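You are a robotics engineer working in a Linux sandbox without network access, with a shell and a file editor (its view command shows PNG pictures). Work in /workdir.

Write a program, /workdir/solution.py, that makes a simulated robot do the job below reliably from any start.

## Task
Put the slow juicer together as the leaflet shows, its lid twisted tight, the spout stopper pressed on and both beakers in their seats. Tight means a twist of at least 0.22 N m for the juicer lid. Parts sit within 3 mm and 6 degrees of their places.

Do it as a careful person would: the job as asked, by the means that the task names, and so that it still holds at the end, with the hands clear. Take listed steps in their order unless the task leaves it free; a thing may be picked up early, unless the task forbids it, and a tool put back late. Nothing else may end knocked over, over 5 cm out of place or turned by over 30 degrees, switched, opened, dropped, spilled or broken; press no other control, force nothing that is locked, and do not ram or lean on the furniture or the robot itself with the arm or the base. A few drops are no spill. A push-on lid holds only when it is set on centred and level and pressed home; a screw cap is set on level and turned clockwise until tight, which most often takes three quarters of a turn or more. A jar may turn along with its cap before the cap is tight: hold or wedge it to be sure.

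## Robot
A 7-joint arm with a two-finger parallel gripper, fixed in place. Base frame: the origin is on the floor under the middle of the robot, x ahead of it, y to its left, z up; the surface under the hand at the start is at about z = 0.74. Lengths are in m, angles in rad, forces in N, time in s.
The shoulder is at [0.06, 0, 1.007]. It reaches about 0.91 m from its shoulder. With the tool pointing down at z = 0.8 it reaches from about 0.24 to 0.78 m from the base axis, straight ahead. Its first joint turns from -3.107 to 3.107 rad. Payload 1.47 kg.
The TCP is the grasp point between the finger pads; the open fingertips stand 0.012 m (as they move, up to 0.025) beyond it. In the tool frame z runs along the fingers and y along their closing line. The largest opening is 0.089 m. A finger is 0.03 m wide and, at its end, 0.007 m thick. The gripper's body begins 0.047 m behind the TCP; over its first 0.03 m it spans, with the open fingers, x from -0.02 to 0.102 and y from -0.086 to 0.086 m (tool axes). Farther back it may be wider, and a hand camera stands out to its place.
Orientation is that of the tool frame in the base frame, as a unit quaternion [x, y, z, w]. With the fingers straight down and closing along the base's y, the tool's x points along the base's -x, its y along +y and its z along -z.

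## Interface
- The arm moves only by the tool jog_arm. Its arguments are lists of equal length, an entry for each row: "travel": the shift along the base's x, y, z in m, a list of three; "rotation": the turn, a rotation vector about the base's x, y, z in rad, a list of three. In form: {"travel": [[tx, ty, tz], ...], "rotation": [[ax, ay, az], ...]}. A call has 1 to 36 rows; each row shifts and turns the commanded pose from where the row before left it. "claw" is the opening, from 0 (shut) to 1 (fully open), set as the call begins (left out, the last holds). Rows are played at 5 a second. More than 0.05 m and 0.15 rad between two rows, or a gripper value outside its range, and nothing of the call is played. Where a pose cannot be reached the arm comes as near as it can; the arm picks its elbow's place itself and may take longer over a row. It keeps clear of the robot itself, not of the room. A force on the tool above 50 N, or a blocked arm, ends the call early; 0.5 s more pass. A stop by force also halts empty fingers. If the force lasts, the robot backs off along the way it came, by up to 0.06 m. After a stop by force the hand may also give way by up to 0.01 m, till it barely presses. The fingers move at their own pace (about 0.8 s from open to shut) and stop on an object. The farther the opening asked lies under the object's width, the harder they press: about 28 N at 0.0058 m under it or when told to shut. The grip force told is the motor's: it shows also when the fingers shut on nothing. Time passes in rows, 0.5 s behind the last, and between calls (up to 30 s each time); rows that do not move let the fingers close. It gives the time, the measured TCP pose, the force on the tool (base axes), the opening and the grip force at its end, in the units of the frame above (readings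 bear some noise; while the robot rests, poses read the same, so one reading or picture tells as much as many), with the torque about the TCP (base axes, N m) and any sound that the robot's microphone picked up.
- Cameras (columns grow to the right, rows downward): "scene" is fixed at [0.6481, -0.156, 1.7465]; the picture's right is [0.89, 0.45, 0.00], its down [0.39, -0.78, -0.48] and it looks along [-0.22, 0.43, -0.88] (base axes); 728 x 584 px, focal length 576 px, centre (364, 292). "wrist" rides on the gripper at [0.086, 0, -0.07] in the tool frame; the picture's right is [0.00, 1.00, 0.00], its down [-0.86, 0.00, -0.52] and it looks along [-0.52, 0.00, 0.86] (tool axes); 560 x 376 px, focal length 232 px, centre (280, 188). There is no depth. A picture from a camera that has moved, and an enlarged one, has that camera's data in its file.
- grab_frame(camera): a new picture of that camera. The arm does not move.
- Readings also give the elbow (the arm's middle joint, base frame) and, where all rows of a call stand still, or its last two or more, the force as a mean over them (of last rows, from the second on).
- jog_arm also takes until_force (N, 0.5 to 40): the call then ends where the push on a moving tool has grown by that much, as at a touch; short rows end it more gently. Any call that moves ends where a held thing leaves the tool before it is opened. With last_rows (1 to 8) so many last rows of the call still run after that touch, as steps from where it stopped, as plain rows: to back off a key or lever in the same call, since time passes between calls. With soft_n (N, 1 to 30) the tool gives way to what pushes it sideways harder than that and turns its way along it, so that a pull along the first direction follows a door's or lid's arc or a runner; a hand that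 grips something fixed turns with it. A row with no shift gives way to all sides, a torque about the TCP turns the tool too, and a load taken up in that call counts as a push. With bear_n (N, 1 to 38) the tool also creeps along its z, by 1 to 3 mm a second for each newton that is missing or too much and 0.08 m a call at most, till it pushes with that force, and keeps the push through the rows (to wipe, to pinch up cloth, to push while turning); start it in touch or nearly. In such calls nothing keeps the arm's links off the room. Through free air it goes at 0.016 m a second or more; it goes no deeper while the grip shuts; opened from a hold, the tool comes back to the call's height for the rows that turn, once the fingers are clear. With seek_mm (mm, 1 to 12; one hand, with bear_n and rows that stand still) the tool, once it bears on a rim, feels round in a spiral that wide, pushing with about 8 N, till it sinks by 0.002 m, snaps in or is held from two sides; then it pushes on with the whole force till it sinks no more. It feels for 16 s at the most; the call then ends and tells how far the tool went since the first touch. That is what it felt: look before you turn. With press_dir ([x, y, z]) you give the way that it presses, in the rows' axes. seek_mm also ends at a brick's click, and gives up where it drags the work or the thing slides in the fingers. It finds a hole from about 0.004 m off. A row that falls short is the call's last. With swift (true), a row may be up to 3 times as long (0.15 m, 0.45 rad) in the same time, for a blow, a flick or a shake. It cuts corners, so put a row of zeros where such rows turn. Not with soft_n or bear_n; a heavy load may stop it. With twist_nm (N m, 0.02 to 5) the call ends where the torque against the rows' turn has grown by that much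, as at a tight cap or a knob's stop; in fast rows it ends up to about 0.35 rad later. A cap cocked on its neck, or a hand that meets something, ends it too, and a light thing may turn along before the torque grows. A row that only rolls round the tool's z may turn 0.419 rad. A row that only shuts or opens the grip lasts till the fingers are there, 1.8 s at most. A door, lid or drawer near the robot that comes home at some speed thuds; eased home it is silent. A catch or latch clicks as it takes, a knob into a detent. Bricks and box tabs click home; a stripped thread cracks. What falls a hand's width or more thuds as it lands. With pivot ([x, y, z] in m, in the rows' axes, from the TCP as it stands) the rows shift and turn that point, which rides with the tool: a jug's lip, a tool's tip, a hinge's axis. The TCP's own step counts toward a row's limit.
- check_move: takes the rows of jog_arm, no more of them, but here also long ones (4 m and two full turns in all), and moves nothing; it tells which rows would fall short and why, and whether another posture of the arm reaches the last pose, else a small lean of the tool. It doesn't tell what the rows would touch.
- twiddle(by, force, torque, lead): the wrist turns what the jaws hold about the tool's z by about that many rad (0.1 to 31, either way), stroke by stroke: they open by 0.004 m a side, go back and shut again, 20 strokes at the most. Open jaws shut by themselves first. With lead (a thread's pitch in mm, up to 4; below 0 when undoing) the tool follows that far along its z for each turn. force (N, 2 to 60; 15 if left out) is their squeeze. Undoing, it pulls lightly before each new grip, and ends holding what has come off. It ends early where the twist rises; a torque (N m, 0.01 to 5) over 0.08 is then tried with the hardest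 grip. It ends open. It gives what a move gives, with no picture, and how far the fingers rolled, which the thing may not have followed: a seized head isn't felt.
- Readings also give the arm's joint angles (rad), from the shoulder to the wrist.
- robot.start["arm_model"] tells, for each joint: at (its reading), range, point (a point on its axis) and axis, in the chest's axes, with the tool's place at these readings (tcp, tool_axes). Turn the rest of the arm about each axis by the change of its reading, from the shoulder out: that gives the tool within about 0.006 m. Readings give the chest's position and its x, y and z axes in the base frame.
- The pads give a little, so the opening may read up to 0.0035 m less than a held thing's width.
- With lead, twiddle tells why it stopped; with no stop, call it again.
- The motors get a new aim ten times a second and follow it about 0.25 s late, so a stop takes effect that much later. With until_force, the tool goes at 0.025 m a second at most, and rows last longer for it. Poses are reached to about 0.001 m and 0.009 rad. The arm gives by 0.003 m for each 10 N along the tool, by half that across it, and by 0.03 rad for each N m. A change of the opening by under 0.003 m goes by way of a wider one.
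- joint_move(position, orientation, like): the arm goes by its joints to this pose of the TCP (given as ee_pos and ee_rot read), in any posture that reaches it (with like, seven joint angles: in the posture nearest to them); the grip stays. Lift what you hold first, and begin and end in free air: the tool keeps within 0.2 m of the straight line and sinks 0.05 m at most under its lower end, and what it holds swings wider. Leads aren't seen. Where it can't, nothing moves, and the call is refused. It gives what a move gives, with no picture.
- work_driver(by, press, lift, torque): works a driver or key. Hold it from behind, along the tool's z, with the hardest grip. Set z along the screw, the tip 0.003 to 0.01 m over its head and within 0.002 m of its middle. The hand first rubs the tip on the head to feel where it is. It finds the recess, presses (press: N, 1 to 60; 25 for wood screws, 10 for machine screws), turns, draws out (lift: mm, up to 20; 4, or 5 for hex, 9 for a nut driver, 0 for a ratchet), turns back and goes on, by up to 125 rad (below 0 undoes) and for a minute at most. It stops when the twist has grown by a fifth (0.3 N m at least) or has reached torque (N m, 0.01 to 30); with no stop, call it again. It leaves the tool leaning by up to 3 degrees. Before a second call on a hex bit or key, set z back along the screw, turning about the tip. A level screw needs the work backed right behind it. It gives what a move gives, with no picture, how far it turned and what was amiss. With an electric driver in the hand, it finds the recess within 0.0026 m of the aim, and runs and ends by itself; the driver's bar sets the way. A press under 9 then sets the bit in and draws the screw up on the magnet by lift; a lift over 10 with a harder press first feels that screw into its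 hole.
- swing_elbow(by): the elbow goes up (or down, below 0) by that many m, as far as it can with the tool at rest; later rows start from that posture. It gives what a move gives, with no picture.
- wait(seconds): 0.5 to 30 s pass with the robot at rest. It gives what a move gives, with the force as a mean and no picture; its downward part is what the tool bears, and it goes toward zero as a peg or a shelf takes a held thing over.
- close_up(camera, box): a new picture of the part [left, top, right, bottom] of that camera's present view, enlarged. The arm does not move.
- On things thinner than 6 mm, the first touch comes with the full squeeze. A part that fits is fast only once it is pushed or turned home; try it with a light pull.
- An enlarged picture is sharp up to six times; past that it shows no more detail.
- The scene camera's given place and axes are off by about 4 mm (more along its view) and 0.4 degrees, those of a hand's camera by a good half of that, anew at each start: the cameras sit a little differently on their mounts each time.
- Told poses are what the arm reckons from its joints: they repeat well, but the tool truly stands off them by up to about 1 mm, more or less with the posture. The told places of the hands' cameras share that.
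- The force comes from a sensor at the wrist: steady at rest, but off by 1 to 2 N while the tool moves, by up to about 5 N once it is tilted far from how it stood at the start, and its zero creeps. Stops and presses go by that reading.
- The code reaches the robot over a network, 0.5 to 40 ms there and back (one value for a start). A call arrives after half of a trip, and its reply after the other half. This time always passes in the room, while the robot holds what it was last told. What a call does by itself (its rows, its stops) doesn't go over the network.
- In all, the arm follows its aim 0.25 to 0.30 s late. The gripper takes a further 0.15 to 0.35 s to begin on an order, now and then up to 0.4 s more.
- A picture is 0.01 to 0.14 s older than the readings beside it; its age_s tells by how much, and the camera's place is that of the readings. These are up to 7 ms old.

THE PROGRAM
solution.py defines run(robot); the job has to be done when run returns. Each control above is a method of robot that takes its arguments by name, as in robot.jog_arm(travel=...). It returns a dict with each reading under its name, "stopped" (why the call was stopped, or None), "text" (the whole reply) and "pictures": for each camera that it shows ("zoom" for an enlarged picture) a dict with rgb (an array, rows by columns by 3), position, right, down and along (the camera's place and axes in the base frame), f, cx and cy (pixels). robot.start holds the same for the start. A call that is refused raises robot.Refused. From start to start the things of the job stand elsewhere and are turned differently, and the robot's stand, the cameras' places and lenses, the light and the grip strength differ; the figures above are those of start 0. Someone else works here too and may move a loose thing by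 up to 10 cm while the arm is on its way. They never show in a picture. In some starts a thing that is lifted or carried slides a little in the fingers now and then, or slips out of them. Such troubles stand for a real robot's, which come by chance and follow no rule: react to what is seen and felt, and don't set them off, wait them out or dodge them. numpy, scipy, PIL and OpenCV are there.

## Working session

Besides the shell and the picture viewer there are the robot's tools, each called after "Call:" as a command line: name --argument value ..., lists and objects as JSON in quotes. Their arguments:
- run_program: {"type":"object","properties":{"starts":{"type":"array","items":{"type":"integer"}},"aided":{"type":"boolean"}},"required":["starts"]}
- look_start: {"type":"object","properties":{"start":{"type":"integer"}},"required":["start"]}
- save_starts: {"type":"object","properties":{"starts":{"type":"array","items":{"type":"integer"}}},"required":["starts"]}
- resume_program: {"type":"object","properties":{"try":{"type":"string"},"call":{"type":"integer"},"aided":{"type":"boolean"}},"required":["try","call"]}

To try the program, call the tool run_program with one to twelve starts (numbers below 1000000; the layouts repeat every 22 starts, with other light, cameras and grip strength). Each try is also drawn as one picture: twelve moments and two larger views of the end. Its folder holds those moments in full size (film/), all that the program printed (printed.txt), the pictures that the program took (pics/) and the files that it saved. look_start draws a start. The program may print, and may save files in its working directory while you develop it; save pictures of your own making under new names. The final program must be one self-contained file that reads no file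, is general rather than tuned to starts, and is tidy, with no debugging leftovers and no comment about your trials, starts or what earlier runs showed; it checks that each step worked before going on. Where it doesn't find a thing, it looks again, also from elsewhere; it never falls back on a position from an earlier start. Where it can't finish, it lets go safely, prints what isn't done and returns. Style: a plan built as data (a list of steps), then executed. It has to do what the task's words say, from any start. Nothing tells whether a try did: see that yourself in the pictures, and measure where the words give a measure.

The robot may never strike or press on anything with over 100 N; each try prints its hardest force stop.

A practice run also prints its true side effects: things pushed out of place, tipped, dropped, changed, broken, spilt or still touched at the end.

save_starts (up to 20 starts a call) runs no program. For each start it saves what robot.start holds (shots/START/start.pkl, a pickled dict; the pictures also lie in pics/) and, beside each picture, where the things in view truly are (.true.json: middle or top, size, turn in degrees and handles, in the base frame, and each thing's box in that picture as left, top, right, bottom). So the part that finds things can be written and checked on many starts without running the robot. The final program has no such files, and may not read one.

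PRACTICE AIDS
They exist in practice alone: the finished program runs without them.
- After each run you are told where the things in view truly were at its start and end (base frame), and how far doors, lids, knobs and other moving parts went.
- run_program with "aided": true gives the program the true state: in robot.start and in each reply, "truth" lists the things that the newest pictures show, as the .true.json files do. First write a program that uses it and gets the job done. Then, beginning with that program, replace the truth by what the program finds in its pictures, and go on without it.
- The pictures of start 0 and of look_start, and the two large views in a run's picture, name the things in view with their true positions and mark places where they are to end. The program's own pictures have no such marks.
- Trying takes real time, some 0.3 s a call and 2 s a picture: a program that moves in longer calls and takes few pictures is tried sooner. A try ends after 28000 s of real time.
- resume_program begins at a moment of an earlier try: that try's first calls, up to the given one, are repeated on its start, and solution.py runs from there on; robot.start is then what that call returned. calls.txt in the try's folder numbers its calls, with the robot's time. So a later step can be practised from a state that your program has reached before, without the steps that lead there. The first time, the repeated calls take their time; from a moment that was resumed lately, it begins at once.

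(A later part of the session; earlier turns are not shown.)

```bash
cd /workdir && cat dev/bench.py dev/hunt.py dev/ways.py
```

```text
# ---------------------------------------------------------------- what is known of the table

ON_TABLE = np.array([10 * MM, 10 * MM, 0.5 * MM, 0, 0, 0.1])
ON_CARRIER = np.array([3 * MM, 3 * MM, 1 * MM, 0.003, 0.003, 0.02])
ROUGHLY = np.array([20 * MM, 20 * MM, 4 * MM, 0, 0, 0.2])
ANYHOW = np.array([10 * MM, 10 * MM, 10 * MM, 0.01, 0.01, 0.1])
ANY_WAY_UP = np.array([10 * MM, 10 * MM, 10 * MM, 0.3, 0.3, 0.3])
IN_SEAT = np.array([0.6 * MM, 0.6 * MM, 3 * MM, 0.02, 0.02, 0.05])
NEAR_SEAT = np.array([5 * MM, 5 * MM, 5 * MM, 0.1, 0.1, 0.1])
SLID = np.array([0.2 * MM, 0.3 * MM, 3 * MM, 0.003, 0.004, 0.01])
SWUNG = np.array([0.7 * MM, 0.5 * MM, 3 * MM, 0.03, 0.03, 0.02])


class Bench:
    """The poses of the things, which of them is seated on which, which have to be looked for and which fell."""

    def __init__(self):
        self.poses = {}
        self.carriers = {}
        self.lost = set(PARTS) - {"stand"}
        self.fallen = set()
        self.tried = []
        self.edge = None

    def riders(self, name):
        return [n for rider, carrier in self.carriers.items() if carrier == name for n in (rider, *self.riders(rider))]

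    def move(self, name, T):
        """Gives a thing a new pose; what is seated on it goes along."""
        for rider in self.riders(name):
            self.poses[rider] = T @ inverse(self.poses[name]) @ self.poses[rider]
        self.poses[name] = T

    def found(self, name, T):
        self.move(name, T)
        self.lost.discard(name)
        self.fallen.discard(name)
        if PARTS[name].rest and "stand" not in self.poses:
            self.poses["stand"] = shifted(T, -PARTS[name].rest * MM * UP)

    def fell(self, name, T):
        """Notes that a thing lies somewhere near T, any way up."""
        self.poses[name] = T
        self.carriers.pop(name, None)
        self.lost.add(name)
        self.fallen.add(name)

    def middle(self, name):
        return apply(self.poses[name], PARTS[name].shape.middle)

    def margin(self, point):
        """How far inside the table's edge a point lies."""
        return cv2.pointPolygonTest(self.edge, (float(point[0]), float(point[1])), True)

    def seat(self, step):
        carrier = self.poses[step.carrier]
        return upright(apply(carrier, np.array([step.seat[0], 0, step.seat[1]]) * MM), yaw_of(carrier))

    def home(self, name):
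        """The seat of a part, if what carries it is in place."""
        step = next(step for step in PLAN if step.part == name)
        return self.seat(step) if step.carrier in ("base", *self.carriers) else None

    def is_home(self, name):
        home = nearest_turn(name, self.home(name), self.poses[name])
        return apart(home, self.poses[name]) < 2 * MM and angle_between(home, self.poses[name]) < 0.06

    def things(self, *without):
        return [(PARTS[name].shape, T) for name, T in self.poses.items() if name not in {*without, *self.lost}]

    def top(self):
        """The height of the juicer as far as it is built."""
        return max(self.poses[n][2, 3] + PARTS[n].shape.height for n in ["base", *self.carriers])

    def rooms(self, points, radii, *without):
        """The room between these balls and each thing near them; less of it is needed over the table."""
        rooms = [0.05 if "table" in without else 2 * (points[:, 2] - radii - TABLE).min()]
        low, high = points.min(0) - 0.1, points.max(0) + 0.1
        for shape, T in self.things(*without):
            middle = apply(T, shape.middle)
            if np.linalg.norm(middle - np.clip(middle, low, high)) < shape.radius:
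                local = apply(inverse(T), points)
                near = np.all(np.abs(local - shape.middle) < shape.half + radii[:, None] + 0.04, 1)
                if near.any():
                    rooms.append((shape.distance(local[near]) - radii[near]).min())
        return np.array(rooms)

    def fit(self, views, name, T, sigmas, spans=np.zeros(6), frame=None):
        """Where the views show a thing near T, and the share of its edges that they show there."""
        part = PARTS[name]
        if frame is None:
            frame = T if standing(T) else pose(apply(T, part.shape.middle))
            sigmas, spans = (np.r_[v[:5], v[5] * (part.turns < 24 or not standing(T))] for v in (sigmas, spans))
        for view in views:
            view.blinds = self.things(name)
        kept = refine(views, part.shape, T, frame, sigmas)
        starts, step = search(views, part.shape, T, frame, spans) if np.any(spans) else ((), 0)
        others = [refine(views, part.shape, start, frame, sigmas, (2 * step, 1.2 * MM, 0.7 * MM)) for start in starts]
        return max([kept, *others], key=lambda fit: fit[1] + 0.02 * (fit is kept))

# ---------------------------------------------------------------- looking for things by their colour

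# Brightness, red over green and blue over green (logarithms) beside the table's own, and how much each varies.
COLOURS = {
    "table": ((0, 0, 0), (0.17, 0.028, 0.022)),
    "floor": ((-0.05, 0.33, -0.35), (0.25, 0.06, 0.07)),
    "teal": ((-0.33, 0, -0.09), (0.2, 0.045, 0.04)),
    "black": ((-1.1, 0.06, -0.03), (0.35, 0.09, 0.08)),
    "green": ((-0.4, -0.26, -0.6), (0.4, 0.12, 0.22)),
    "yellow": ((-0.1, 0.27, -0.95), (0.4, 0.1, 0.35)),
    "red": ((-0.35, 0.9, -0.08), (0.4, 0.25, 0.1)),
    "orange": ((-0.15, 0.7, -0.65), (0.3, 0.15, 0.2)),
    "brown": ((-0.6, 0.46, -0.35), (0.3, 0.1, 0.1)),
    "cream": ((0.25, 0.18, -0.25), (0.35, 0.05, 0.07)),
    "paper": ((0.2, 0.16, -0.16), (0.35, 0.04, 0.04)),
}
MERIT = itemgetter(0)
COMPASS = np.array(arc(1, 0, 337.5, 15))


@lru_cache(3)
def colour_maps(view):
    """For each colour, how well every pixel agrees with it. The table is the bluest large surface in view."""
    logs = np.log(cv2.GaussianBlur(view.rgb, (0, 0), 0.7) + 6)
    marks = np.dstack([logs.mean(2), logs[..., 0] - logs[..., 1], logs[..., 2] - logs[..., 1]])
    blueness = cv2.blur(marks[..., 2] - marks[..., 1], (5, 5))
    blue = np.float32(blueness > np.percentile(blueness, 92) - 0.08)[..., None]
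    marks -= np.median(marks[blue[..., 0] > 0], 0)
    marks -= cv2.blur(marks * blue, (121, 121)) / (cv2.blur(blue, (121, 121))[..., None] + 0.02)
    agree = {name: (1 + np.sum(((marks - np.float32(mean)) / np.float32(spread)) ** 2, 2) / 6) ** -4
             for name, (mean, spread) in COLOURS.items()}
    maps = {name: np.float32(a / (a + agree["floor"] + agree["table"] * (name != "table") + 0.03)) for name, a in agree.items()}
    paper = cv2.blur(maps["paper"], (15, 15))
    ink = (cv2.blur(marks[..., 0], (7, 7)) - marks[..., 0] > 0.05) & (maps["table"] < 0.2)
    maps["print"] = np.minimum(cv2.blur(np.float32(ink), (15, 15)) / 0.08, 1) * (paper > 0.5)
    return maps


def table_edge(view):
    """The corners of the table top, as far as the view shows it."""
    blue = cv2.morphologyEx(np.uint8(colour_maps(view)["table"] > 0.6), cv2.MORPH_OPEN, np.ones((9, 9)))
    outline = max(cv2.findContours(blue, cv2.RETR_EXTERNAL, cv2.CHAIN_APPROX_SIMPLE)[0], key=cv2.contourArea)
    pixels = cv2.convexHull(outline)[:, 0]
    rays = np.c_[(pixels - view.centre) / view.f, np.ones(len(pixels))] @ view.camera[:3, :3].T
    return np.float32(view.eye + rays * (TABLE - view.eye[2]) / rays[:, 2:])[:, :2].copy()


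def unexplained(view, bench, name):
    """The colour maps without the hand and the known things that share a colour with this one."""
    maps, known = dict(colour_maps(view)), np.zeros(view.rgb.shape[:2], np.uint8)
    alike = [(PARTS[other].shape, T) for other, T in bench.poses.items()
             if other != name and other not in bench.lost and set(PARTS[other].colours) & set(PARTS[name].colours)]
    for shape, T in alike + view.hand:
        for solid in shape.solids:
            points = apply(T, solid.surface(5 * MM))
            points = points[(points - view.eye) @ view.camera[:3, 2] > 0.03]
            if len(points) > 2:
                cv2.fillConvexPoly(known, cv2.convexHull(np.int32(view.project(points))), 1)
    for colour in PARTS[name].colours:
        maps[colour] = np.where(cv2.dilate(known, np.ones((3, 3))), np.minimum(maps[colour], 0.2), maps[colour])
    return maps


def projected(view, poses, points):
    return view.project(points @ poses[:, :3, :3].transpose(0, 2, 1) + poses[:, None, :3, 3])


def filling(view, maps, part, poses):
    """How well the colours within the part's outline agree with the view, at each of these poses."""
    patches = (projected(view, poses, solid.surface(part.shape.radius / 4)) for solid in part.shape.solids)
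    shares = [np.mean(sample(maps[colour], patch) * view.contains(patch), 1)
              for colour, patch in zip(part.colours, patches)]
    return np.prod(shares, 0) ** (1 / len(shares))


def likeness(view, maps, part, poses, margin, aloft):
    """The like, less where its colours go on outside the outline or no table shows there."""
    outline = projected(view, poses, part.shape.surface(part.shape.radius / 4))
    round_it = np.take_along_axis(outline, (outline @ COMPASS.T).argmax(1)[..., None], 1)
    round_it = round_it + COMPASS * (2 + margin * view.scale(poses[:, :3, 3]))[:, None, None]
    alike = np.max([sample(maps[colour], round_it) for colour in part.colours], 0).mean(1)
    on_table = np.minimum(0.2 + aloft + 2 * sample(maps["table"], round_it).mean(1), 1)
    return filling(view, maps, part, poses) * (1 - alike) * on_table


def scores_of(view, maps, part, poses, margin, aloft=False):
    return np.concatenate([likeness(view, maps, part, chunk, margin, aloft)
                           for chunk in np.array_split(poses, len(poses) // 2000 + 1)])


def candidates(view, bench, name):
    """The poses on the table for which the view's colours speak most."""
    part, fallen = PARTS[name], name in bench.fallen
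    maps = unexplained(view, bench, name) if fallen else colour_maps(view)
    step = max(3 * MM, part.shape.radius / (6 if fallen else 9))
    x, y = np.meshgrid(np.arange(-0.3, 1.0, step), np.arange(-0.3, 1.0, step))
    feet = np.c_[x.ravel(), y.ravel(), np.full(x.size, TABLE + (not fallen) * part.rest * MM)]
    middles = feet + part.shape.middle[2] * UP
    pixels = view.project(middles).reshape(*x.shape, 2)
    size = int(part.shape.radius * view.f / (view.eye[2] - TABLE)) + 3
    keep = (view.contains(pixels) & (sample(cv2.blur(maps[part.colours[0]], (size, size)), pixels) > 0.1)
            & (sample(cv2.blur(maps["table"], (4 * size, 4 * size)), pixels) > (0.1 if size > 30 else 0.25))).ravel()
    keep[keep] = [bench.margin(foot) > -0.03 for foot in feet[keep]]
    for shape, T in view.hand + bench.things("stand", *bench.riders(name)):
        local = apply(inverse(T), middles[keep])
        keep[keep] = (shape.distance(local) > 0) & ~shape.hides(local, apply(inverse(T), view.eye), 0)
    attitudes = []
    for tilt in part.tilts if fallen else [0]:
        turns = 1 if tilt % 180 else part.turns
        yaws = np.arange(0, 2 * np.pi / turns, max(1.5 * step, 8 * MM) / part.shape.radius) if turns < 24 else [0]
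        attitudes += [upright((0, 0, 0), yaw) @ part.shape.lying(tilt) for yaw in yaws]
    poses = np.tile(attitudes, (keep.sum(), 1, 1))
    poses[:, :3, 3] += np.repeat(feet[keep], len(attitudes), 0)
    if name == "leaflet":
        poses = poses[np.sum(poses[:, :2, 1] * unit(poses[:, :2, 3]), 1) > 0.7]
    if not len(poses):
        return []
    scores = scores_of(view, maps, part, poses, step)
    marks = poses[:, :2, 3] + poses[:, :2, :3] @ (part.shape.half if name == "leaflet" else part.shape.middle)
    remote = np.linalg.norm(marks - bench.middle(name)[:2], axis=1) if fallen and name in bench.poses else 0
    best = peaks(marks, scores - 0.5 * remote, min(part.shape.radius, 0.07), 12 if name == "leaflet" else 3)
    return [poses[i] for i in best if scores[i] > (0.3 if fallen else 0.42)]


def outlines(views, bench, name, middle, spread):
    """Poses near a point, any way up, whose outlines agree best with the colours in the views, if they agree at all."""
    part, dice = PARTS[name], np.random.default_rng(0)
    shape, maps = part.shape, [unexplained(view, bench, name) for view in views]
    skin = shape.surface(shape.radius / 5) - shape.middle
    R = Rotation.random(12000, random_state=0).as_matrix()
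    centres = middle + spread * dice.uniform(-1, 1, (len(R), 3))
    for noise, kept in ((0.25, 150), (0.12, 80), (0.06, 40), (0, 5)):
        centres[:, 2] = np.maximum(centres[:, 2], TABLE - (R[:, 2] @ skin.T).min(1))
        poses = np.tile(np.eye(4), (len(R), 1, 1))
        poses[:, :3, :3], poses[:, :3, 3] = R, centres - R @ shape.middle
        scores = np.mean([scores_of(view, m, part, poses, 3 * MM, aloft=True) for view, m in zip(views, maps)], 0)
        marks = np.c_[centres / shape.radius, R[:, :, 2], R[:, :, 0] * (part.turns < 24)]
        best = peaks(marks, scores, 0.35, kept)
        again = np.repeat(best, 4000 // kept)
        R = turn(noise * dice.normal(size=(len(again), 3))) @ R[again]
        centres = centres[again] + 0.6 * noise * shape.radius * dice.normal(size=(len(again), 3))
    return [poses[i] for i in best if scores[i] > 0.25]


def laid_down(shape, T, tilt):
    """T with its axis brought to this tilt and its lowest point on the table."""
    hinge = unit(np.cross(UP, T[:3, 2] + 1e-6))
    T = nudged(T, np.r_[0, 0, 0, hinge * (tilt - lean_of(T))], pose(apply(T, shape.middle)))
    return shifted(T, (TABLE - shape.heights(T)[0]) * UP)


def any_pose(views, bench, name, middle, spread, hint):
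    """The pose near a point, any way up, that the views speak for most, after how well they bear it out."""
    part, shape = PARTS[name], PARTS[name].shape
    over_end = nudged(np.eye(4), np.r_[0, 0, 0, np.pi, 0, 0], pose(shape.middle))

    def resting(T):
        return min(np.radians(part.tilts), key=lambda tilt: abs(tilt - lean_of(T)))

    def improved(T, spans):
        frame = pose(apply(T, shape.middle)) if spans[5] else T @ pose(shape.middle)
        T, _ = bench.fit(views, name, T, ANY_WAY_UP, spans, frame)
        share = np.mean([refine([view], shape, T, T, ON_CARRIER / 2)[1] for view in views])
        colour = np.mean([filling(view, maps, part, T[None]) for view, maps in zip(views, colours)])
        taken = max(np.mean(other.distance(apply(inverse(place) @ T, shape.surface(4 * MM))) < 0.7 * MM)
                    for other, place in bench.things(name))
        merit = min(share / (0.8 * part.seen), colour / 0.25) * (taken < 0.5)
        length = sum(len(view.trace(shape, T)[0]) for view in views)
        return (share - 0.35 * part.seen) * length * min(merit, 1), merit, T

    fits, freely = [], np.array([5 * MM, 5 * MM, 5 * MM, 0.12, 0.12, 0])
    colours = [colour_maps(view) for view in views]
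    for T in (guess @ way for guess in outlines(views, bench, name, middle, spread) for way in (np.eye(4), over_end)):
        fits.append(improved(T, freely))
        if shape.heights(T)[0] < TABLE + 0.01:
            fits.append(improved(laid_down(shape, T, resting(T)), np.array([7 * MM, 7 * MM, 3 * MM, 0, 0, 0.2])))
    if hint is not None:
        fits += [improved(shifted(hint, rise * UP), 2.5 * freely) for rise in (0, 0.02, 0.04)]
    if not fits:
        return 0, None
    _, merit, T = max(*fits, improved(max(fits, key=MERIT)[2], freely), key=MERIT)
    if part.reversible and T[:3, 2] @ (UP + 0.5 * unit(SHOULDER - T[:3, 3]) * [1, 1, 0]) < 0:
        T = T @ over_end
    if not standing(T) and (part.turns == 24 or abs(T[2, 1]) < 0.15):
        T = T @ upright((0, 0, 0), np.arctan2(-T[2, 1], -T[2, 0]))
    if shape.heights(T)[0] < TABLE + 3.5 * MM:
        T = laid_down(shape, T, resting(T) if abs(resting(T) - lean_of(T)) < 0.06 else lean_of(T))
    return merit, T

# ---------------------------------------------------------------- grasps and ways

CEILING = TABLE + 0.125
LIFT = 45 * MM
GENTLE = np.radians([0, 8, 16, 24, 32, 40])
STEEP = np.radians([40, -40, 48, -48, 32, -32, 56, -56, 24, -24, 64, -64, 0])

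# pose: the tool in the part's frame. away: the way out of the grasp, in the tool's frame.
# steep: it is tilted so far that it serves a part both standing and lying.
Grasp = namedtuple("Grasp", "pose away width opening depth steep cost")


def grasps(grip, steep=False):
    """The ways to take a part, with the hand tilted about its closing line; below zero the camera changes sides."""
    width, depth = grip.width * MM, (grip.end - grip.tip) / np.cos(np.radians(grip.slope)) * MM
    for tilt, azimuth, side in product(STEEP if steep else GENTLE, grip.azimuths, (1, -1) if grip.radius else (1,)):
        wall = upright((0, 0, 0), np.radians(azimuth)) @ pose(
            [0, side * grip.radius * MM, grip.tip * MM], turn([-side * np.radians(grip.slope), 0, 0]))
        R, half = turn([0, -abs(tilt), 0]) @ DOWN, PAD_HALF_WIDTH * np.cos(tilt)
        back = max(np.clip(0.3 * depth / max(np.tan(abs(tilt)), 1e-3), 6 * MM, half), 2 * half - grip.past * MM)
        tcp = [-back, 0, 0] + PAD_HALF_WIDTH * R[:, 0] - fingertip(width - 2 * MM) * R[:, 2]
        tool = wall @ pose(tcp, R) @ (HALF_TURN if tilt < 0 else np.eye(4))
        if back * np.tan(abs(tilt)) < depth - 1 * MM or grip.past < 2:
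            yield Grasp(tool, -UP if steep and not grip.radius else wall[:3, 2] @ tool[:3, :3], width,
                        min(width + 2 * grip.spare * MM, FULL_GAP), depth, steep,
                        2 + ((abs(tilt) - 0.75) / 0.2) ** 2 if steep else (tilt / 0.25) ** 2)


def backed(tool, grasp, margin):
    """The tool's pose once it has drawn back from the grasp, this far beyond the part."""
    return tool @ pose((grasp.depth + margin) * grasp.away)


def righting_grasps(name):
    return [grasp for grip in PARTS[name].righting for grasp in grasps(grip, steep=True)]


def strain(tool):
    """What it costs the arm to stand at this pose; endless where it cannot."""
    arm = posture(tool)
    if not (0.21 < arm.stretch < 0.636 and abs(arm.swivel) < 1.8 and 0.28 < arm.bend < 2.6 and abs(arm.roll) < 2.6):
        return np.inf
    return ((max(arm.stretch - 0.60, 0) / 0.03) ** 2 + (max(0.27 - arm.stretch, 0) / 0.05) ** 2
            + 0.1 * arm.roll ** 2 + 0.5 * arm.swivel ** 4)


def crowding(rooms, wanted):
    """What these rooms cost; the first one is that over the table, which the fingers may come close to."""
    return np.inf if rooms.min() < 1.0 * MM else float(np.sum((3 * np.maximum(1 - rooms[1:] / wanted, 0) ** 2) ** 2))


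def turnings(name, T):
    """The poses in which the part looks the same as at T."""
    turns = PARTS[name].turns
    return [T @ upright((0, 0, 0), 2 * np.pi * k / turns) for k in range(turns)]


def best_pose(bench, name, grasp, poses, rise, limit=np.inf):
    """The one of these poses of the part at which the hand can work best with this grasp, after its cost."""
    options = []
    for k, T in enumerate(poses):
        tool = T @ grasp.pose
        if hand(grasp.opening).heights(tool)[0] > TABLE:
            again = sum(n == name and apart(tool, old) < 8 * MM and angle_between(tool, old) < 0.3 for n, old in bench.tried)
            options.append((max(strain(tool), strain(shifted(tool, rise * UP))) + 4 * again, k, T))
    best = limit, None
    for cost, _, T in sorted(options):
        if cost >= best[0]:
            break
        points, radii = body(T @ grasp.pose, grasp.opening, 5 * MM)
        away = grasp.depth * (T @ grasp.pose)[:3, :3] @ grasp.away
        shifts = [k * away for k in (0, 0.5, 1)] + [k * rise * UP for k in (0.33, 0.67, 1)] + [0.08 * UP, 0.11 * UP]
        cost += crowding(bench.rooms(np.concatenate([points + s for s in shifts]), np.tile(radii, 8), name), 0.02)
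        if cost < best[0]:
            best = cost, T
    return best if best[1] is not None else (np.inf, None)


def best_grasp(bench, name, choices, goals=()):
    """The grasp that serves best where the part lies and at the goals (pose, rise), and the part's pose for it."""
    best = np.inf, None, None
    for grasp in choices:
        cost = grasp.cost
        for T, rise in (*goals, (bench.poses[name], LIFT)):
            if cost < best[0]:
                more, turned = best_pose(bench, name, grasp, turnings(name, T), rise, best[0] - cost)
                cost += more
        if cost < best[0]:
            best = cost, grasp, turned
    return best[1:]


def setting(name, grasp):
    """The handiest way in which a part in this grasp can be set down: its rank and the part's pose over the origin."""
    part = PARTS[name]
    for rank, tilt in enumerate(part.tilts):
        for T in turnings(name, part.shape.lying(tilt)):
            tool = T @ grasp.pose
            clear = hand(grasp.width).heights(tool)[0] > 0.5 * MM and hand(grasp.opening).heights(tool)[0] > 0.5 * MM
            if clear and tool[2, 2] < -0.3 and (not tilt or abs(tool[2, 1]) < 0.13):
                return rank, T
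    return np.inf, None


def best_move(bench, name):
    """The grasp with which a part can be taken up and set down in the handiest way, and the part's pose for it."""
    choices = [*grasps(PARTS[name].grip), *righting_grasps(name)]
    return best_grasp(bench, name, [g._replace(cost=g.cost + 30 * setting(name, g)[0]) for g in choices])


def best_spot(bench, name, grasp):
    """A free place of the table at which the held part can be set down, and be taken up again if it has to lie."""
    shape, (rank, attitude) = PARTS[name].shape, setting(name, grasp)
    skin = apply(attitude, shape.surface(6 * MM))
    follow_up = [] if standing(attitude) else [*grasps(PARTS[name].grip), *righting_grasps(name)]
    follow_up = [g for g in follow_up if setting(name, g)[0] < max(rank, 1) and g.cost < 3]
    spots = []
    for angle, distance in product(np.arange(-0.3, 1.9, 0.05), np.arange(0.40, 0.72, 0.025)):
        foot = from_polar(angle, distance, TABLE)[:3, 3]
        column = foot + np.outer([0.005, 0.05, 0.1], UP)
        room = min(bench.margin(foot) - 0.04, *(s.distance(apply(inverse(T), column)).min() for s, T in bench.things(name)))
        room -= np.linalg.norm(skin[:, :2], axis=1).min()
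        if room > 6 * MM:
            spots.append((abs(distance - 0.54) / 4 - min(room, 0.12), foot))
    best = np.inf, None
    for order, (_, foot) in enumerate(sorted(spots, key=itemgetter(0))[:60]):
        if 0.3 * order + 3 > best[0]:
            break
        for place in (upright(foot, yaw) for yaw in np.arange(0, 2 * np.pi, np.pi / 8)):
            T = place @ attitude
            cost = 0.3 * order + best_pose(bench, name, grasp, [T], LIFT, best[0])[0]
            if cost < best[0]:
                cost += crowding(bench.rooms(apply(place, skin), np.full(len(skin), 5 * MM), name, "table"), 0.02)
            if cost < best[0] and follow_up:
                cost += min(20, *(best_pose(bench, name, g, turnings(name, T), LIFT, 20)[0] for g in follow_up))
            if cost < best[0]:
                best = cost, T
    if best[1] is None:
        raise Trouble(f"there is no free place for the {name}")
    return best[1]


def best_stroke(bench, name):
    """The grasp, the part's pose at the start and the angle of the longest clockwise turn that the arm can give."""
    middle = bench.poses[name][:3, 3]
    starts = [upright(middle, bearing(middle) + angle) for angle in np.arange(2.4, -2.5, -0.2)]
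    for grasp in grasps(PARTS[name].grip):
        free = [T for T in starts if np.isfinite(strain(backed(T @ grasp.pose, grasp, 15 * MM)))]
        if len(free) > 6:
            return grasp, free[0], 0.2 * (len(free) - 1)
    raise Trouble(f"the arm cannot turn the {name} where it stands")


def viewpoints(bench, target, distance):
    """Tool poses from which the hand's camera looks at a point from three sides."""
    for roll in (-2.0, 0, 2.0):
        for lean, farther in product((0, 0.25, 0.5, 0.75, -0.25), (0, 0.06)):
            tool = from_polar(bearing(target), 0, 0, lean_y=-lean, roll=roll)
            tool = shifted(tool, target - apply(tool @ CAMERA_MOUNT, (distance + farther) * UP))
            if np.isfinite(strain(tool)) and bench.rooms(*body(tool, FULL_GAP, 12 * MM)).min() > 0.025:
                yield tool
                break


def best_way(bench, start, goal, gap, load, floor):
    """Tool poses from start to goal that keep clear of everything; load is (name, its pose in the tool) or None."""
    carried = apply(load[1], PARTS[load[0]].shape.surface(10 * MM)) if load else np.zeros((0, 3))
    lowest = min(apply(T, np.r_[hand(gap).surface(12 * MM), carried])[:, 2].min() - T[2, 3] for T in (start, goal))
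    level = max(start[2, 3], goal[2, 3], floor - lowest)
    ways = []
    for rise, distance in product((0, 0.04, 0.08, 0.13, 0.19), (np.inf, 0.58, 0.48, 0.38)):
        way = sweep([polar(T) for T in (start, within_reach(start, level + rise, distance),
                                        within_reach(goal, level + rise, distance), goal)])
        ways.append((0.1 * len(way) + 5 * rise, len(ways), way))
    best = np.inf, None
    for cost, _, way in sorted(ways):
        if cost >= best[0]:
            break
        for tool in way[:-1]:
            points, radii = body(tool, gap, 12 * MM)
            rooms = bench.rooms(np.r_[points, apply(tool, carried)], np.r_[radii, np.zeros(len(carried))],
                                *(load[:1] if load else ()))
            price = crowding(rooms, 0.04) + (0 if reachable(tool) else 100) + 10 * (rooms[0] < 0.03)
            cost += min(price, 200) if apart(start, tool) < 0.03 else price
            if cost >= best[0]:
                break
        else:
            best = cost, way
    if best[1] is None:
        raise Trouble("there is no free way for the arm")
    return best[1]


def nearest_turn(name, T, like):
    """T turned about its axis, as far as the part's symmetry allows, to come nearest to another pose."""
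    turns, angle = PARTS[name].turns, yaw_of(inverse(T) @ like)
    if turns < 24:
        angle = np.round(angle * turns / (2 * np.pi)) * 2 * np.pi / turns
    return T @ upright((0, 0, 0), angle)
```

```bash
cd /workdir && cat dev/job.py
```

```text
# ---------------------------------------------------------------- the job

# Bearing and distance of the places on the table that the hand's camera looks down on in a search.
LOOKOUTS = [(0.75, 0.6), (0.3, 0.56), (1.2, 0.56), (0.75, 0.44), (-0.1, 0.65), (1.6, 0.65), (0.5, 0.68), (1.0, 0.68)]
FAIR = 0.75
ATTEMPTS = 8
TWIST = 0.38


class Job:
    def __init__(self, robot):
        self.arm = Arm(robot)
        self.bench = Bench()
        self.held = self.grasp = self.in_hand = None
        self.way_out = None

    # ---- moving

    def travel(self, goal, floor=CEILING, **how):
        load = (self.held, self.in_hand) if self.held else None
        gap = max(self.arm.gap, how.get("claw", 0) * FULL_GAP)
        if self.arm.follow(best_way(self.bench, self.arm.aim, goal, gap, load, floor), **how):
            raise Trouble("something is in the way")
        self.arm.raise_elbow()

    def approach(self, goal, **how):
        self.travel(goal, TABLE, until_force=8, **how)

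    def hover(self, tool, height, **how):
        """Goes over this pose, with the lowest point of the hand and its load at this height."""
        points = hand(0).surface(12 * MM)
        if self.held:
            points = np.r_[points, apply(self.in_hand, PARTS[self.held].shape.surface(10 * MM))]
        self.travel(within_reach(tool, tool[2, 3] + height - apply(tool, points)[:, 2].min()), **how)

    def overlook(self, angle, distance):
        self.travel(from_polar(angle, np.clip(distance - 0.1, 0.34, 0.58), TABLE + 0.42, lean_y=-0.54), TABLE + 0.2)

    # ---- seeing

    def look_at(self, *names, margin=0.0):
        if self.held:
            self.bench.poses[self.held] = self.arm.tool @ self.in_hand
        return self.picture([(name, self.bench.poses[name]) for name in names], margin)

    def picture(self, things, margin):
        points = np.concatenate([apply(T, PARTS[name].shape.surface(8 * MM)) for name, T in things])
        view = self.arm.look(np.concatenate([points + margin * np.r_[way, 0] for way in COMPASS[::4]]))
        if self.held:
            self.bench.poses[self.held] = view.tool @ self.in_hand
        return view

    def sightings(self, wide, name, closer=True):
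        """Poses at which a wide view's colours suggest a standing thing, each after how well its edges bear that out."""
        part = PARTS[name]
        shift = max(15 * MM, part.shape.radius / 4.5)
        spans = np.array([shift, shift, 0, 0, 0, 0.25 if part.turns == 1 else 0.4])
        for guess in candidates(wide, self.bench, name):
            view = self.picture([(name, guess)], shift) if closer else wide
            T, share = max((self.bench.fit([view], name, guess @ upright((0, 0, 0), angle), ROUGHLY, spans)
                            for angle in (np.arange(4) * np.pi / 4 if part.turns == 2 else [0])), key=itemgetter(1))
            if name == "base" and name in self.bench.poses and abs(yaw_of(inverse(T) @ self.bench.poses[name])) > np.pi / 2:
                T = T @ HALF_TURN
            yield share / part.seen, upright(np.r_[T[:2, 3], guess[2, 3]], yaw_of(T))

    def examinations(self, wide, name, visited):
        """The like for a part that may lie any way up, on the table or on other things; no place is visited twice."""
        shape, home = PARTS[name].shape, self.bench.home(name)
        places = [(apply(guess, shape.middle), 0.02, None) for guess in candidates(wide, self.bench, name)]
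        last = self.bench.middle(name) if name in self.bench.poses else None
        if last is not None:
            places.append((np.r_[last[:2], TABLE + 0.04], 0.05, None))
        if home is not None:
            over_seat = last is not None and np.linalg.norm((last - home[:3, 3])[:2]) < 0.06
            places.insert(0 if over_seat else len(places), (apply(home, shape.middle) + 0.025 * UP, 0.05, home))
        for middle, spread, hint in places:
            for _ in range(2):
                if any(np.linalg.norm(middle - old) < 6 * MM for old in visited):
                    break
                visited.append(middle)
                views = []
                for tool in viewpoints(self.bench, middle, 0.19 + shape.radius):
                    self.travel(tool, claw=1.0)
                    views.append(self.arm.look(middle + (shape.radius + spread + 0.02) * np.r_[np.eye(3), -np.eye(3)]))
                merit, T = any_pose(views, self.bench, name, middle, spread, hint) if len(views) > 1 else (0, None)
                if merit > 0.6:
                    yield merit, T
                    middle, spread = apply(T, shape.middle), 0.02

    def find(self, *names):
        """Searches for the lost ones of these things, first near where they were last, then lying any way up."""
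        def lost():
            return sorted((name for name in names if name in self.bench.lost), key=self.bench.fallen.__contains__)

        last = [self.bench.middle(name) for name in lost() if name in self.bench.poses]
        best, visited = {name: (FAIR, None) for name in names}, {name: [] for name in names}
        for _ in range(2):
            for lookout in [(bearing(p), span(p)) for p in last] + LOOKOUTS:
                if not lost():
                    return
                self.overlook(*lookout)
                wide = self.arm.look()
                for name in lost():
                    fallen = name in self.bench.fallen
                    for merit, T in self.examinations(wide, name, visited[name]) if fallen else self.sightings(wide, name):
                        best[name] = max(best[name], (merit, T), key=MERIT)
                        if merit >= 1:
                            self.bench.found(name, T)
                            break
            for name in lost():
                if PARTS[name].grip and name not in self.bench.fallen:
                    self.bench.fallen.add(name)
                    best[name] = FAIR, None
                elif best[name][1] is None:
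                    raise Trouble(f"the {name} is nowhere to be seen")
                else:
                    self.bench.found(name, best[name][1])

    def track(self, view, name, shift):
        """Updates a loose thing from a view; gives how far it stands from where it was thought to be.

        One view tells less of a lying part than the three did that found it, so it counts only if the part has moved.
        """
        old, points = self.bench.poses[name], PARTS[name].shape.surface(8 * MM)
        T, share = self.bench.fit([view], name, old, ON_TABLE, np.array([shift, shift, 0, 0, 0, 0.2]))
        moved = np.linalg.norm(apply(T, points) - apply(old, points), axis=1).max()
        if share < (0.85 if standing(old) else 0.6) * PARTS[name].seen or (moved > 6 * MM and not standing(old)):
            self.bench.lost.add(name)
            if not standing(old) or old[2, 3] > TABLE + 8 * MM:
                self.bench.fallen.add(name)
            self.find(name)
            return np.inf
        if not standing(old):
            return 0
        self.bench.move(name, T)
        return moved

    def check_hold(self, view):
        """Measures how the part sits in the fingers: it slides downward, and it may swing, above all in a pinch."""
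        part, closing = PARTS[self.held], view.tool[:3, 1]
        level, steep, pinch = unit(np.cross(UP, closing)), self.grasp.steep, part.grip.radius > 0
        frame = pose(apply(view.tool, [0, 0, fingertip(self.arm.gap) - self.grasp.depth / 2]),
                     np.c_[level, closing, np.cross(level, closing)])
        ways = [(SLID + np.eye(6)[0] * steep * MM, np.array([steep * 2 * MM, 0, 12 * MM, 0, 0, 0])),
                (SWUNG, np.array([2 * MM, 0, 12 * MM, 0, 0.8 if steep else 0.15, 0.15 * pinch]))]
        slid, swung = (self.bench.fit([view], self.held, view.tool @ self.in_hand, *way, frame) for way in ways)
        T, share = swung if swung[1] > slid[1] + (-0.02 if pinch else 0.12) else slid
        if share >= 0.7 * part.seen:
            self.in_hand, self.bench.poses[self.held] = inverse(view.tool) @ T, T
        return share >= 0.7 * part.seen

    def check_seat(self, step):
        """Tells whether the part is seen in its seat, in doubt from two sides, and notes where it is seen."""
        name, part = step.part, PARTS[step.part]
        home = self.bench.poses[name] = nearest_turn(name, self.bench.seat(step), self.bench.poses[name])
        views = []
        for sigmas, shift in ((IN_SEAT, 0), (NEAR_SEAT, 4 * MM)):
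            if views:
                roll = polar(self.arm.aim)[5]
                self.hover(from_polar(bearing(home[:3, 3]), span(home[:3, 3]), TABLE, roll=roll - np.copysign(1.8, roll)),
                           max(self.bench.top(), home[2, 3] + part.shape.height) + 0.03)
            views.append(self.look_at(name, step.carrier))
            T, share = self.bench.fit(views, name, home, sigmas, np.array([shift, shift, 6 * MM + shift, 0, 0, 0]))
            off = np.linalg.norm(apply(T, part.shape.middle) - apply(home, part.shape.middle))
            self.note("seated", (inverse(home) @ T)[:3, 3], f"lean {np.degrees(lean_of(T)):.1f} share {share:.2f}")
            if share >= 0.8 * part.seen and off < 2 * MM + shift / 4 and angle_between(home, T) < 0.08:
                self.bench.poses[name] = upright(np.r_[T[:2, 3], home[2, 3]], yaw_of(T))
                return True
        self.bench.poses[name] = T
        if share < 0.8 * part.seen:
            self.bench.fell(name, home)
        return False

    # ---- handling

    def holds(self):
        return bool(self.held) and -4.5 * MM < self.arm.gap - self.grasp.width < 2.5 * MM and self.arm.gap > 1 * MM

    def take_hold(self, name, grasp, T):
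        """Goes down round the part from just over it and shuts the fingers."""
        self.way_out = self.arm.aim
        self.arm.line(backed(T @ grasp.pose, grasp, 6 * MM))
        if self.arm.line(T @ grasp.pose, 4 * MM, until_force=5):
            self.bench.fell(name, T)
            raise Trouble(f"the fingers met something on their way round the {name}")
        self.arm.claw(0)
        self.held, self.grasp, self.in_hand = name, grasp, inverse(self.arm.tool) @ T
        self.in_hand[1, 3] = inverse(grasp.pose)[1, 3]
        if not self.holds():
            raise Trouble(f"the fingers did not close on the {name}")

    def let_go(self):
        self.bench.poses[self.held] = self.arm.tool @ self.in_hand
        self.held = self.way_out = None
        self.arm.claw(self.grasp.opening)
        self.arm.line(backed(self.arm.aim, self.grasp, 15 * MM), 0.01)

    def pick(self, name, grasp, T, rise):
        """Looks at the part twice on the way to it and lifts it; tells whether it stayed where it had been seen."""
        low, high = PARTS[name].shape.heights(T)
        self.bench.tried.append((name, T @ grasp.pose))
        self.hover(T @ grasp.pose, max(CEILING, high + 0.025), claw=grasp.opening / FULL_GAP)
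        if self.track(self.look_at(name, margin=0.02), name, 12 * MM) > 15 * MM:
            return False
        T = nearest_turn(name, self.bench.poses[name], T)
        self.approach(backed(T @ grasp.pose, grasp, 15 * MM))
        if self.track(self.look_at(name, margin=0.005), name, 4 * MM) > 5 * MM:
            return False
        self.take_hold(name, grasp, nearest_turn(name, self.bench.poses[name], T))
        self.way_out = None
        if low < TABLE + 8 * MM:
            self.arm.line(shifted(self.arm.aim, LIFT * UP), 0.012)
        elif self.arm.line(shifted(self.arm.aim, max(LIFT, rise) * UP), 5 * MM, until_force=10):
            self.let_go()
            self.bench.fell(name, self.bench.poses[name])
            raise Trouble(f"the {name} is stuck")
        if not self.holds():
            raise Trouble(f"the {name} slipped out of the fingers")
        return True

    def fetch(self, step):
        """Picks a part up so that it can go to its seat; where no grasp serves for both, it is righted or moved first."""
        name, part, rise = step.part, PARTS[step.part], step.entry * MM + 5 * MM
        for _ in range(ATTEMPTS):
            self.find(name)
            choices = grasps(part.grip) if standing(self.bench.poses[name]) else righting_grasps(name) if part.rest else []
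            grasp, T = best_grasp(self.bench, name, choices, [(self.bench.seat(step), rise)])
            if grasp is None:
                self.move_aside(name, rise)
            elif self.pick(name, grasp, T, rise):
                return
        raise Trouble(f"the {name} could not be picked up for its seat")

    def move_aside(self, name, rise):
        grasp, T = best_move(self.bench, name)
        if grasp is None:
            raise Trouble(f"there is no way to grasp the {name}")
        if self.pick(name, grasp, T, rise):
            self.put_aside()

    def put_aside(self):
        """Sets the held part down on a free spot of the table, as upright as the grasp allows."""
        name = self.held
        for _ in range(3):
            grasp = self.grasp._replace(pose=inverse(self.in_hand))
            grasp = grasp if setting(name, grasp)[0] <= setting(name, self.grasp)[0] else self.grasp
            spot, before = best_spot(self.bench, name, grasp), self.in_hand
            self.hover(spot @ grasp.pose, CEILING)
            seen = self.check_hold(self.look_at(name, margin=0.025 * grasp.steep))
            if angle_between(before, self.in_hand) < 0.15:
                break
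        tool = spot @ grasp.pose
        drop = PARTS[name].shape.heights(tool @ self.in_hand)[0] - TABLE
        self.approach(shifted(tool, (max(-drop, 0) + 15 * MM) * UP))
        self.arm.line(shifted(tool, -(drop + 8 * MM) * UP), 2.5 * MM, until_force=4)
        self.let_go()
        if seen and standing(self.bench.poses[name]) and not (grasp.steep or PARTS[name].rest):
            self.bench.poses[name] = upright(np.r_[self.bench.poses[name][:2, 3], TABLE], yaw_of(self.bench.poses[name]))
        else:
            self.bench.fell(name, self.bench.poses[name])

    def bring(self, step):
        """Brings the held part just over its seat; gives the pose that it has at home."""
        name, rise = step.part, step.entry * MM + 5 * MM
        for _ in range(ATTEMPTS):
            _, home = best_pose(self.bench, name, self.grasp._replace(pose=inverse(self.in_hand)),
                                turnings(name, self.bench.seat(step)), rise)
            if home is None:
                raise Trouble(f"the {name} cannot be brought to its seat in this grasp")
            self.hover(home @ inverse(self.in_hand), self.bench.top() + 0.025)
            view = self.look_at(name, "base")
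            if not self.check_hold(view):
                raise Trouble(f"the {name} does not sit in the fingers as it should")
            if self.track(view, "base", 8 * MM) > 10 * MM:
                continue
            home = nearest_turn(name, self.bench.seat(step), home)
            self.approach(shifted(home, rise * UP) @ inverse(self.in_hand))
            view = self.look_at(name, step.carrier)
            self.check_hold(view)
            T, share = self.bench.fit([view], step.carrier, self.bench.poses[step.carrier], ON_CARRIER,
                                      np.array([2 * MM, 2 * MM, 0, 0, 0, 0.05]))
            if share >= 0.7 * PARTS[step.carrier].seen:
                self.bench.move(step.carrier, T)
                home = nearest_turn(name, self.bench.seat(step), home)
                self.arm.settle(shifted(home, rise * UP) @ inverse(self.in_hand))
                self.way_out = self.arm.aim
                return home
        raise Trouble(f"the seat of the {name} does not stay where it was seen")

    def height_over(self, home):
        return (self.arm.tool @ self.in_hand)[2, 3] - home[2, 3]

    def lower(self, home, force):
        goal = shifted(self.arm.aim, -(self.height_over(home) + 8 * MM) * UP)
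        return self.arm.line(goal, 2.5 * MM, until_force=force)

    def wiggle(self):
        """Feels for the seat in a small spiral, bearing down lightly."""
        start, share = self.arm.aim, np.linspace(0, 1, 29)[1:]
        radii, angles = 1.8 * MM * np.sin(np.pi * share ** 1.5), 7 * np.pi * share
        rows = [shifted(start, [r * np.cos(a), r * np.sin(a), 0]) for r, a in zip(radii, angles)]
        self.arm.follow(rows + [start] * 4, bear_n=3, press_dir=[0, 0, -1])

    def insert(self, step, home):
        """Lowers the held part until it is borne at the height of its seat."""
        self.bench.tried.append((step.part, home @ inverse(self.in_hand)))
        for slack in (2 * MM, 2 * MM, 5 * MM):
            touched = self.lower(home, 4)
            self.note("lowered", self.height_over(home))
            if abs(self.height_over(home)) > 2 * MM:
                self.check_hold(self.look_at(step.part))
            if touched and self.height_over(home) <= slack:
                return
            if touched:
                self.wiggle()
        raise Trouble(f"the {step.part} does not go into its seat")

    def confirm(self, step):
        if not self.check_seat(step):
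            raise Trouble(f"the {step.part} is not seen in its seat")
        self.bench.carriers[step.part] = step.carrier

    def recover(self, keep):
        """After trouble: counts a part that left the fingers as lost, backs out, and sets down what is not to be kept."""
        if self.held and not self.holds():
            self.bench.fell(self.held, self.arm.tool @ self.in_hand)
            self.held = None
            self.arm.claw(self.grasp.opening)
        if self.held in self.bench.carriers:
            self.let_go()
        if self.way_out is not None:
            way_out, self.way_out = self.way_out, None
            self.arm.line(way_out, 6 * MM)
        if self.held and not keep:
            self.put_aside()

    # ---- the steps

    def limber_up(self, _):
        """Turns the last joint back from the end of its range."""
        roll = self.arm.reading["joint angles"][6]
        self.arm.line(self.arm.aim @ upright((0, 0, 0), np.clip(roll, -1.8, 1.8) - roll))
        self.arm.raise_elbow()

    def spot(self, step):
        """Finds a tall thing with the scene camera, so that the arm can keep clear of it from the first move on."""
        name, overview = step.part, self.arm.overview()
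        self.bench.edge = table_edge(overview)
        merit, T = max(self.sightings(overview, name, closer=False), key=MERIT, default=(0, None))
        if merit < FAIR:
            return self.find(name)
        self.bench.found(name, T)
        self.overlook(bearing(T[:3, 3]), 0.6)
        T, share = self.bench.fit([self.arm.look()], name, T, ON_TABLE, np.array([0.025, 0.025, 0, 0, 0, 0.06]))
        if share >= PARTS[name].seen:
            self.bench.move(name, T)

    def measure(self, step):
        """Finds the camera's true place on its mount, and which way round the base stands, from four views of it."""
        name, views, poses = step.part, [], []
        self.find(name)
        T = self.bench.poses[name]
        for roll, height in ((-2.2, 0.20), (-0.75, 0.18), (0.75, 0.24), (2.2, 0.18)):
            self.hover(from_polar(bearing(T[:3, 3]), span(T[:3, 3]), TABLE, roll=roll), TABLE + height, claw=1.0)
            views.append(self.look_at(name, margin=0.01))
            place, share = self.bench.fit(views[-1:], name, T, ANYHOW, np.array([0.01, 0.01, 0.008, 0, 0, 0.04]))
            poses.append(place)
            if share < PARTS[name].seen:
                self.bench.lost.add(name)
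                raise Trouble(f"the {name} is no longer where it was seen")
        misfit, correction, T = min((calibrate(views, PARTS[name].shape, [place @ way for place in poses], T @ way)
                                     for way in (np.eye(4), HALF_TURN)), key=itemgetter(0))
        self.note("calibrated", misfit, correction[:3, 3])
        if misfit > 0.4 * MM:
            self.bench.lost.add(name)
            raise Trouble(f"the views of the {name} do not agree")
        self.arm.correction = correction
        self.bench.move(name, T)

    def survey(self, _):
        self.find(*PARTS)

    def set_in(self, step):
        self.find("base", step.part)
        if not (self.held or self.bench.is_home(step.part)):
            self.fetch(step)
        if self.held:
            self.insert(step, self.bring(step))
            self.let_go()
        self.confirm(step)

    def press_on(self, step):
        """A harder push than needed would lever the bowl up, so the force grows only until the snap is heard."""
        self.find("base")
        if not self.held:
            self.fetch(step)
        home = self.bring(step)
        self.arm.heard = ""
        for force in (4, 6, 9, 13):
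            self.lower(home, force)
            self.note("pressed", self.height_over(home), self.arm.heard.strip())
            if "snap" in self.arm.heard.split("pop")[-1]:
                break
            self.wiggle()
        else:
            raise Trouble(f"the {step.part} does not snap on")
        self.let_go()
        self.confirm(step)
        if "snap" not in self.arm.heard.split("pop")[-1]:
            del self.bench.carriers[step.part]
            raise Trouble(f"the {step.part} came loose again")

    def tighten(self, step):
        """Turns the part clockwise, stroke by stroke, until the twist is reached with the part down in its seat."""
        self.find(step.part)
        if apart(self.bench.poses[step.part], self.bench.seat(step)) > 7 * MM:
            self.set_in(PLAN[PLAN.index(step) - 1])
        self.bench.carriers[step.part] = step.carrier
        for _ in range(12):
            grasp, T, angle = best_stroke(self.bench, step.part)
            self.travel(backed(T @ grasp.pose, grasp, 15 * MM), TABLE, claw=grasp.opening / FULL_GAP)
            idle = self.arm.twist
            self.take_hold(step.part, grasp, T)
            tight = False
            for share in np.diff(np.linspace(0, angle, int(angle / 0.8) + 2)):
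                axis = upright((self.arm.aim @ self.in_hand)[:3, 3])
                rows = [nudged(self.arm.aim, np.r_[0, 0, 0, 0, 0, -a], axis) for a in np.linspace(0, share, 15)[1:]]
                tight = self.arm.follow(rows, bear_n=6, press_dir=[0, 0, -1],
                                        twist_nm=float(np.clip(TWIST - (self.arm.twist - idle), 0.08, TWIST)))
                self.note("twist", tight, self.height_over(self.bench.seat(step)), self.arm.twist - idle)
                if tight:
                    break
            self.let_go()
            if tight:
                if not self.check_seat(step):
                    raise Trouble(f"the {step.part} binds before it is down")
                return
        raise Trouble(f"the {step.part} does not get tight")

    def stand_clear(self, _):
        if self.held:
            self.arm.line(shifted(self.arm.aim, -(self.arm.aim[2, 3] - TABLE) * UP), 5 * MM, until_force=4)
            self.let_go()
        self.overlook(*LOOKOUTS[0])


def carry_out(job, step, errors):
    """Does a step, taking it up again after trouble; tells whether it got done."""
    for attempt in range(ATTEMPTS):
        try:
            if step is not PLAN[-1] or attempt < 2:
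                job.recover(keep=attempt % 2 == 1)
            getattr(job, step.action.replace(" ", "_"))(step)
            return True
        except errors as trouble:
            print(f"{step.action} {step.part}: {trouble}")
    return False


def run(robot):
    job, errors = Job(robot), (Trouble, robot.Refused)
    for done, step in enumerate(PLAN):
        if not carry_out(job, step, errors):
            carry_out(job, PLAN[-1], errors)
            print("Not done:", "; ".join(f"{s.action} {s.part}" for s in PLAN[done:-1]))
            return
    print("The juicer is put together.")
```

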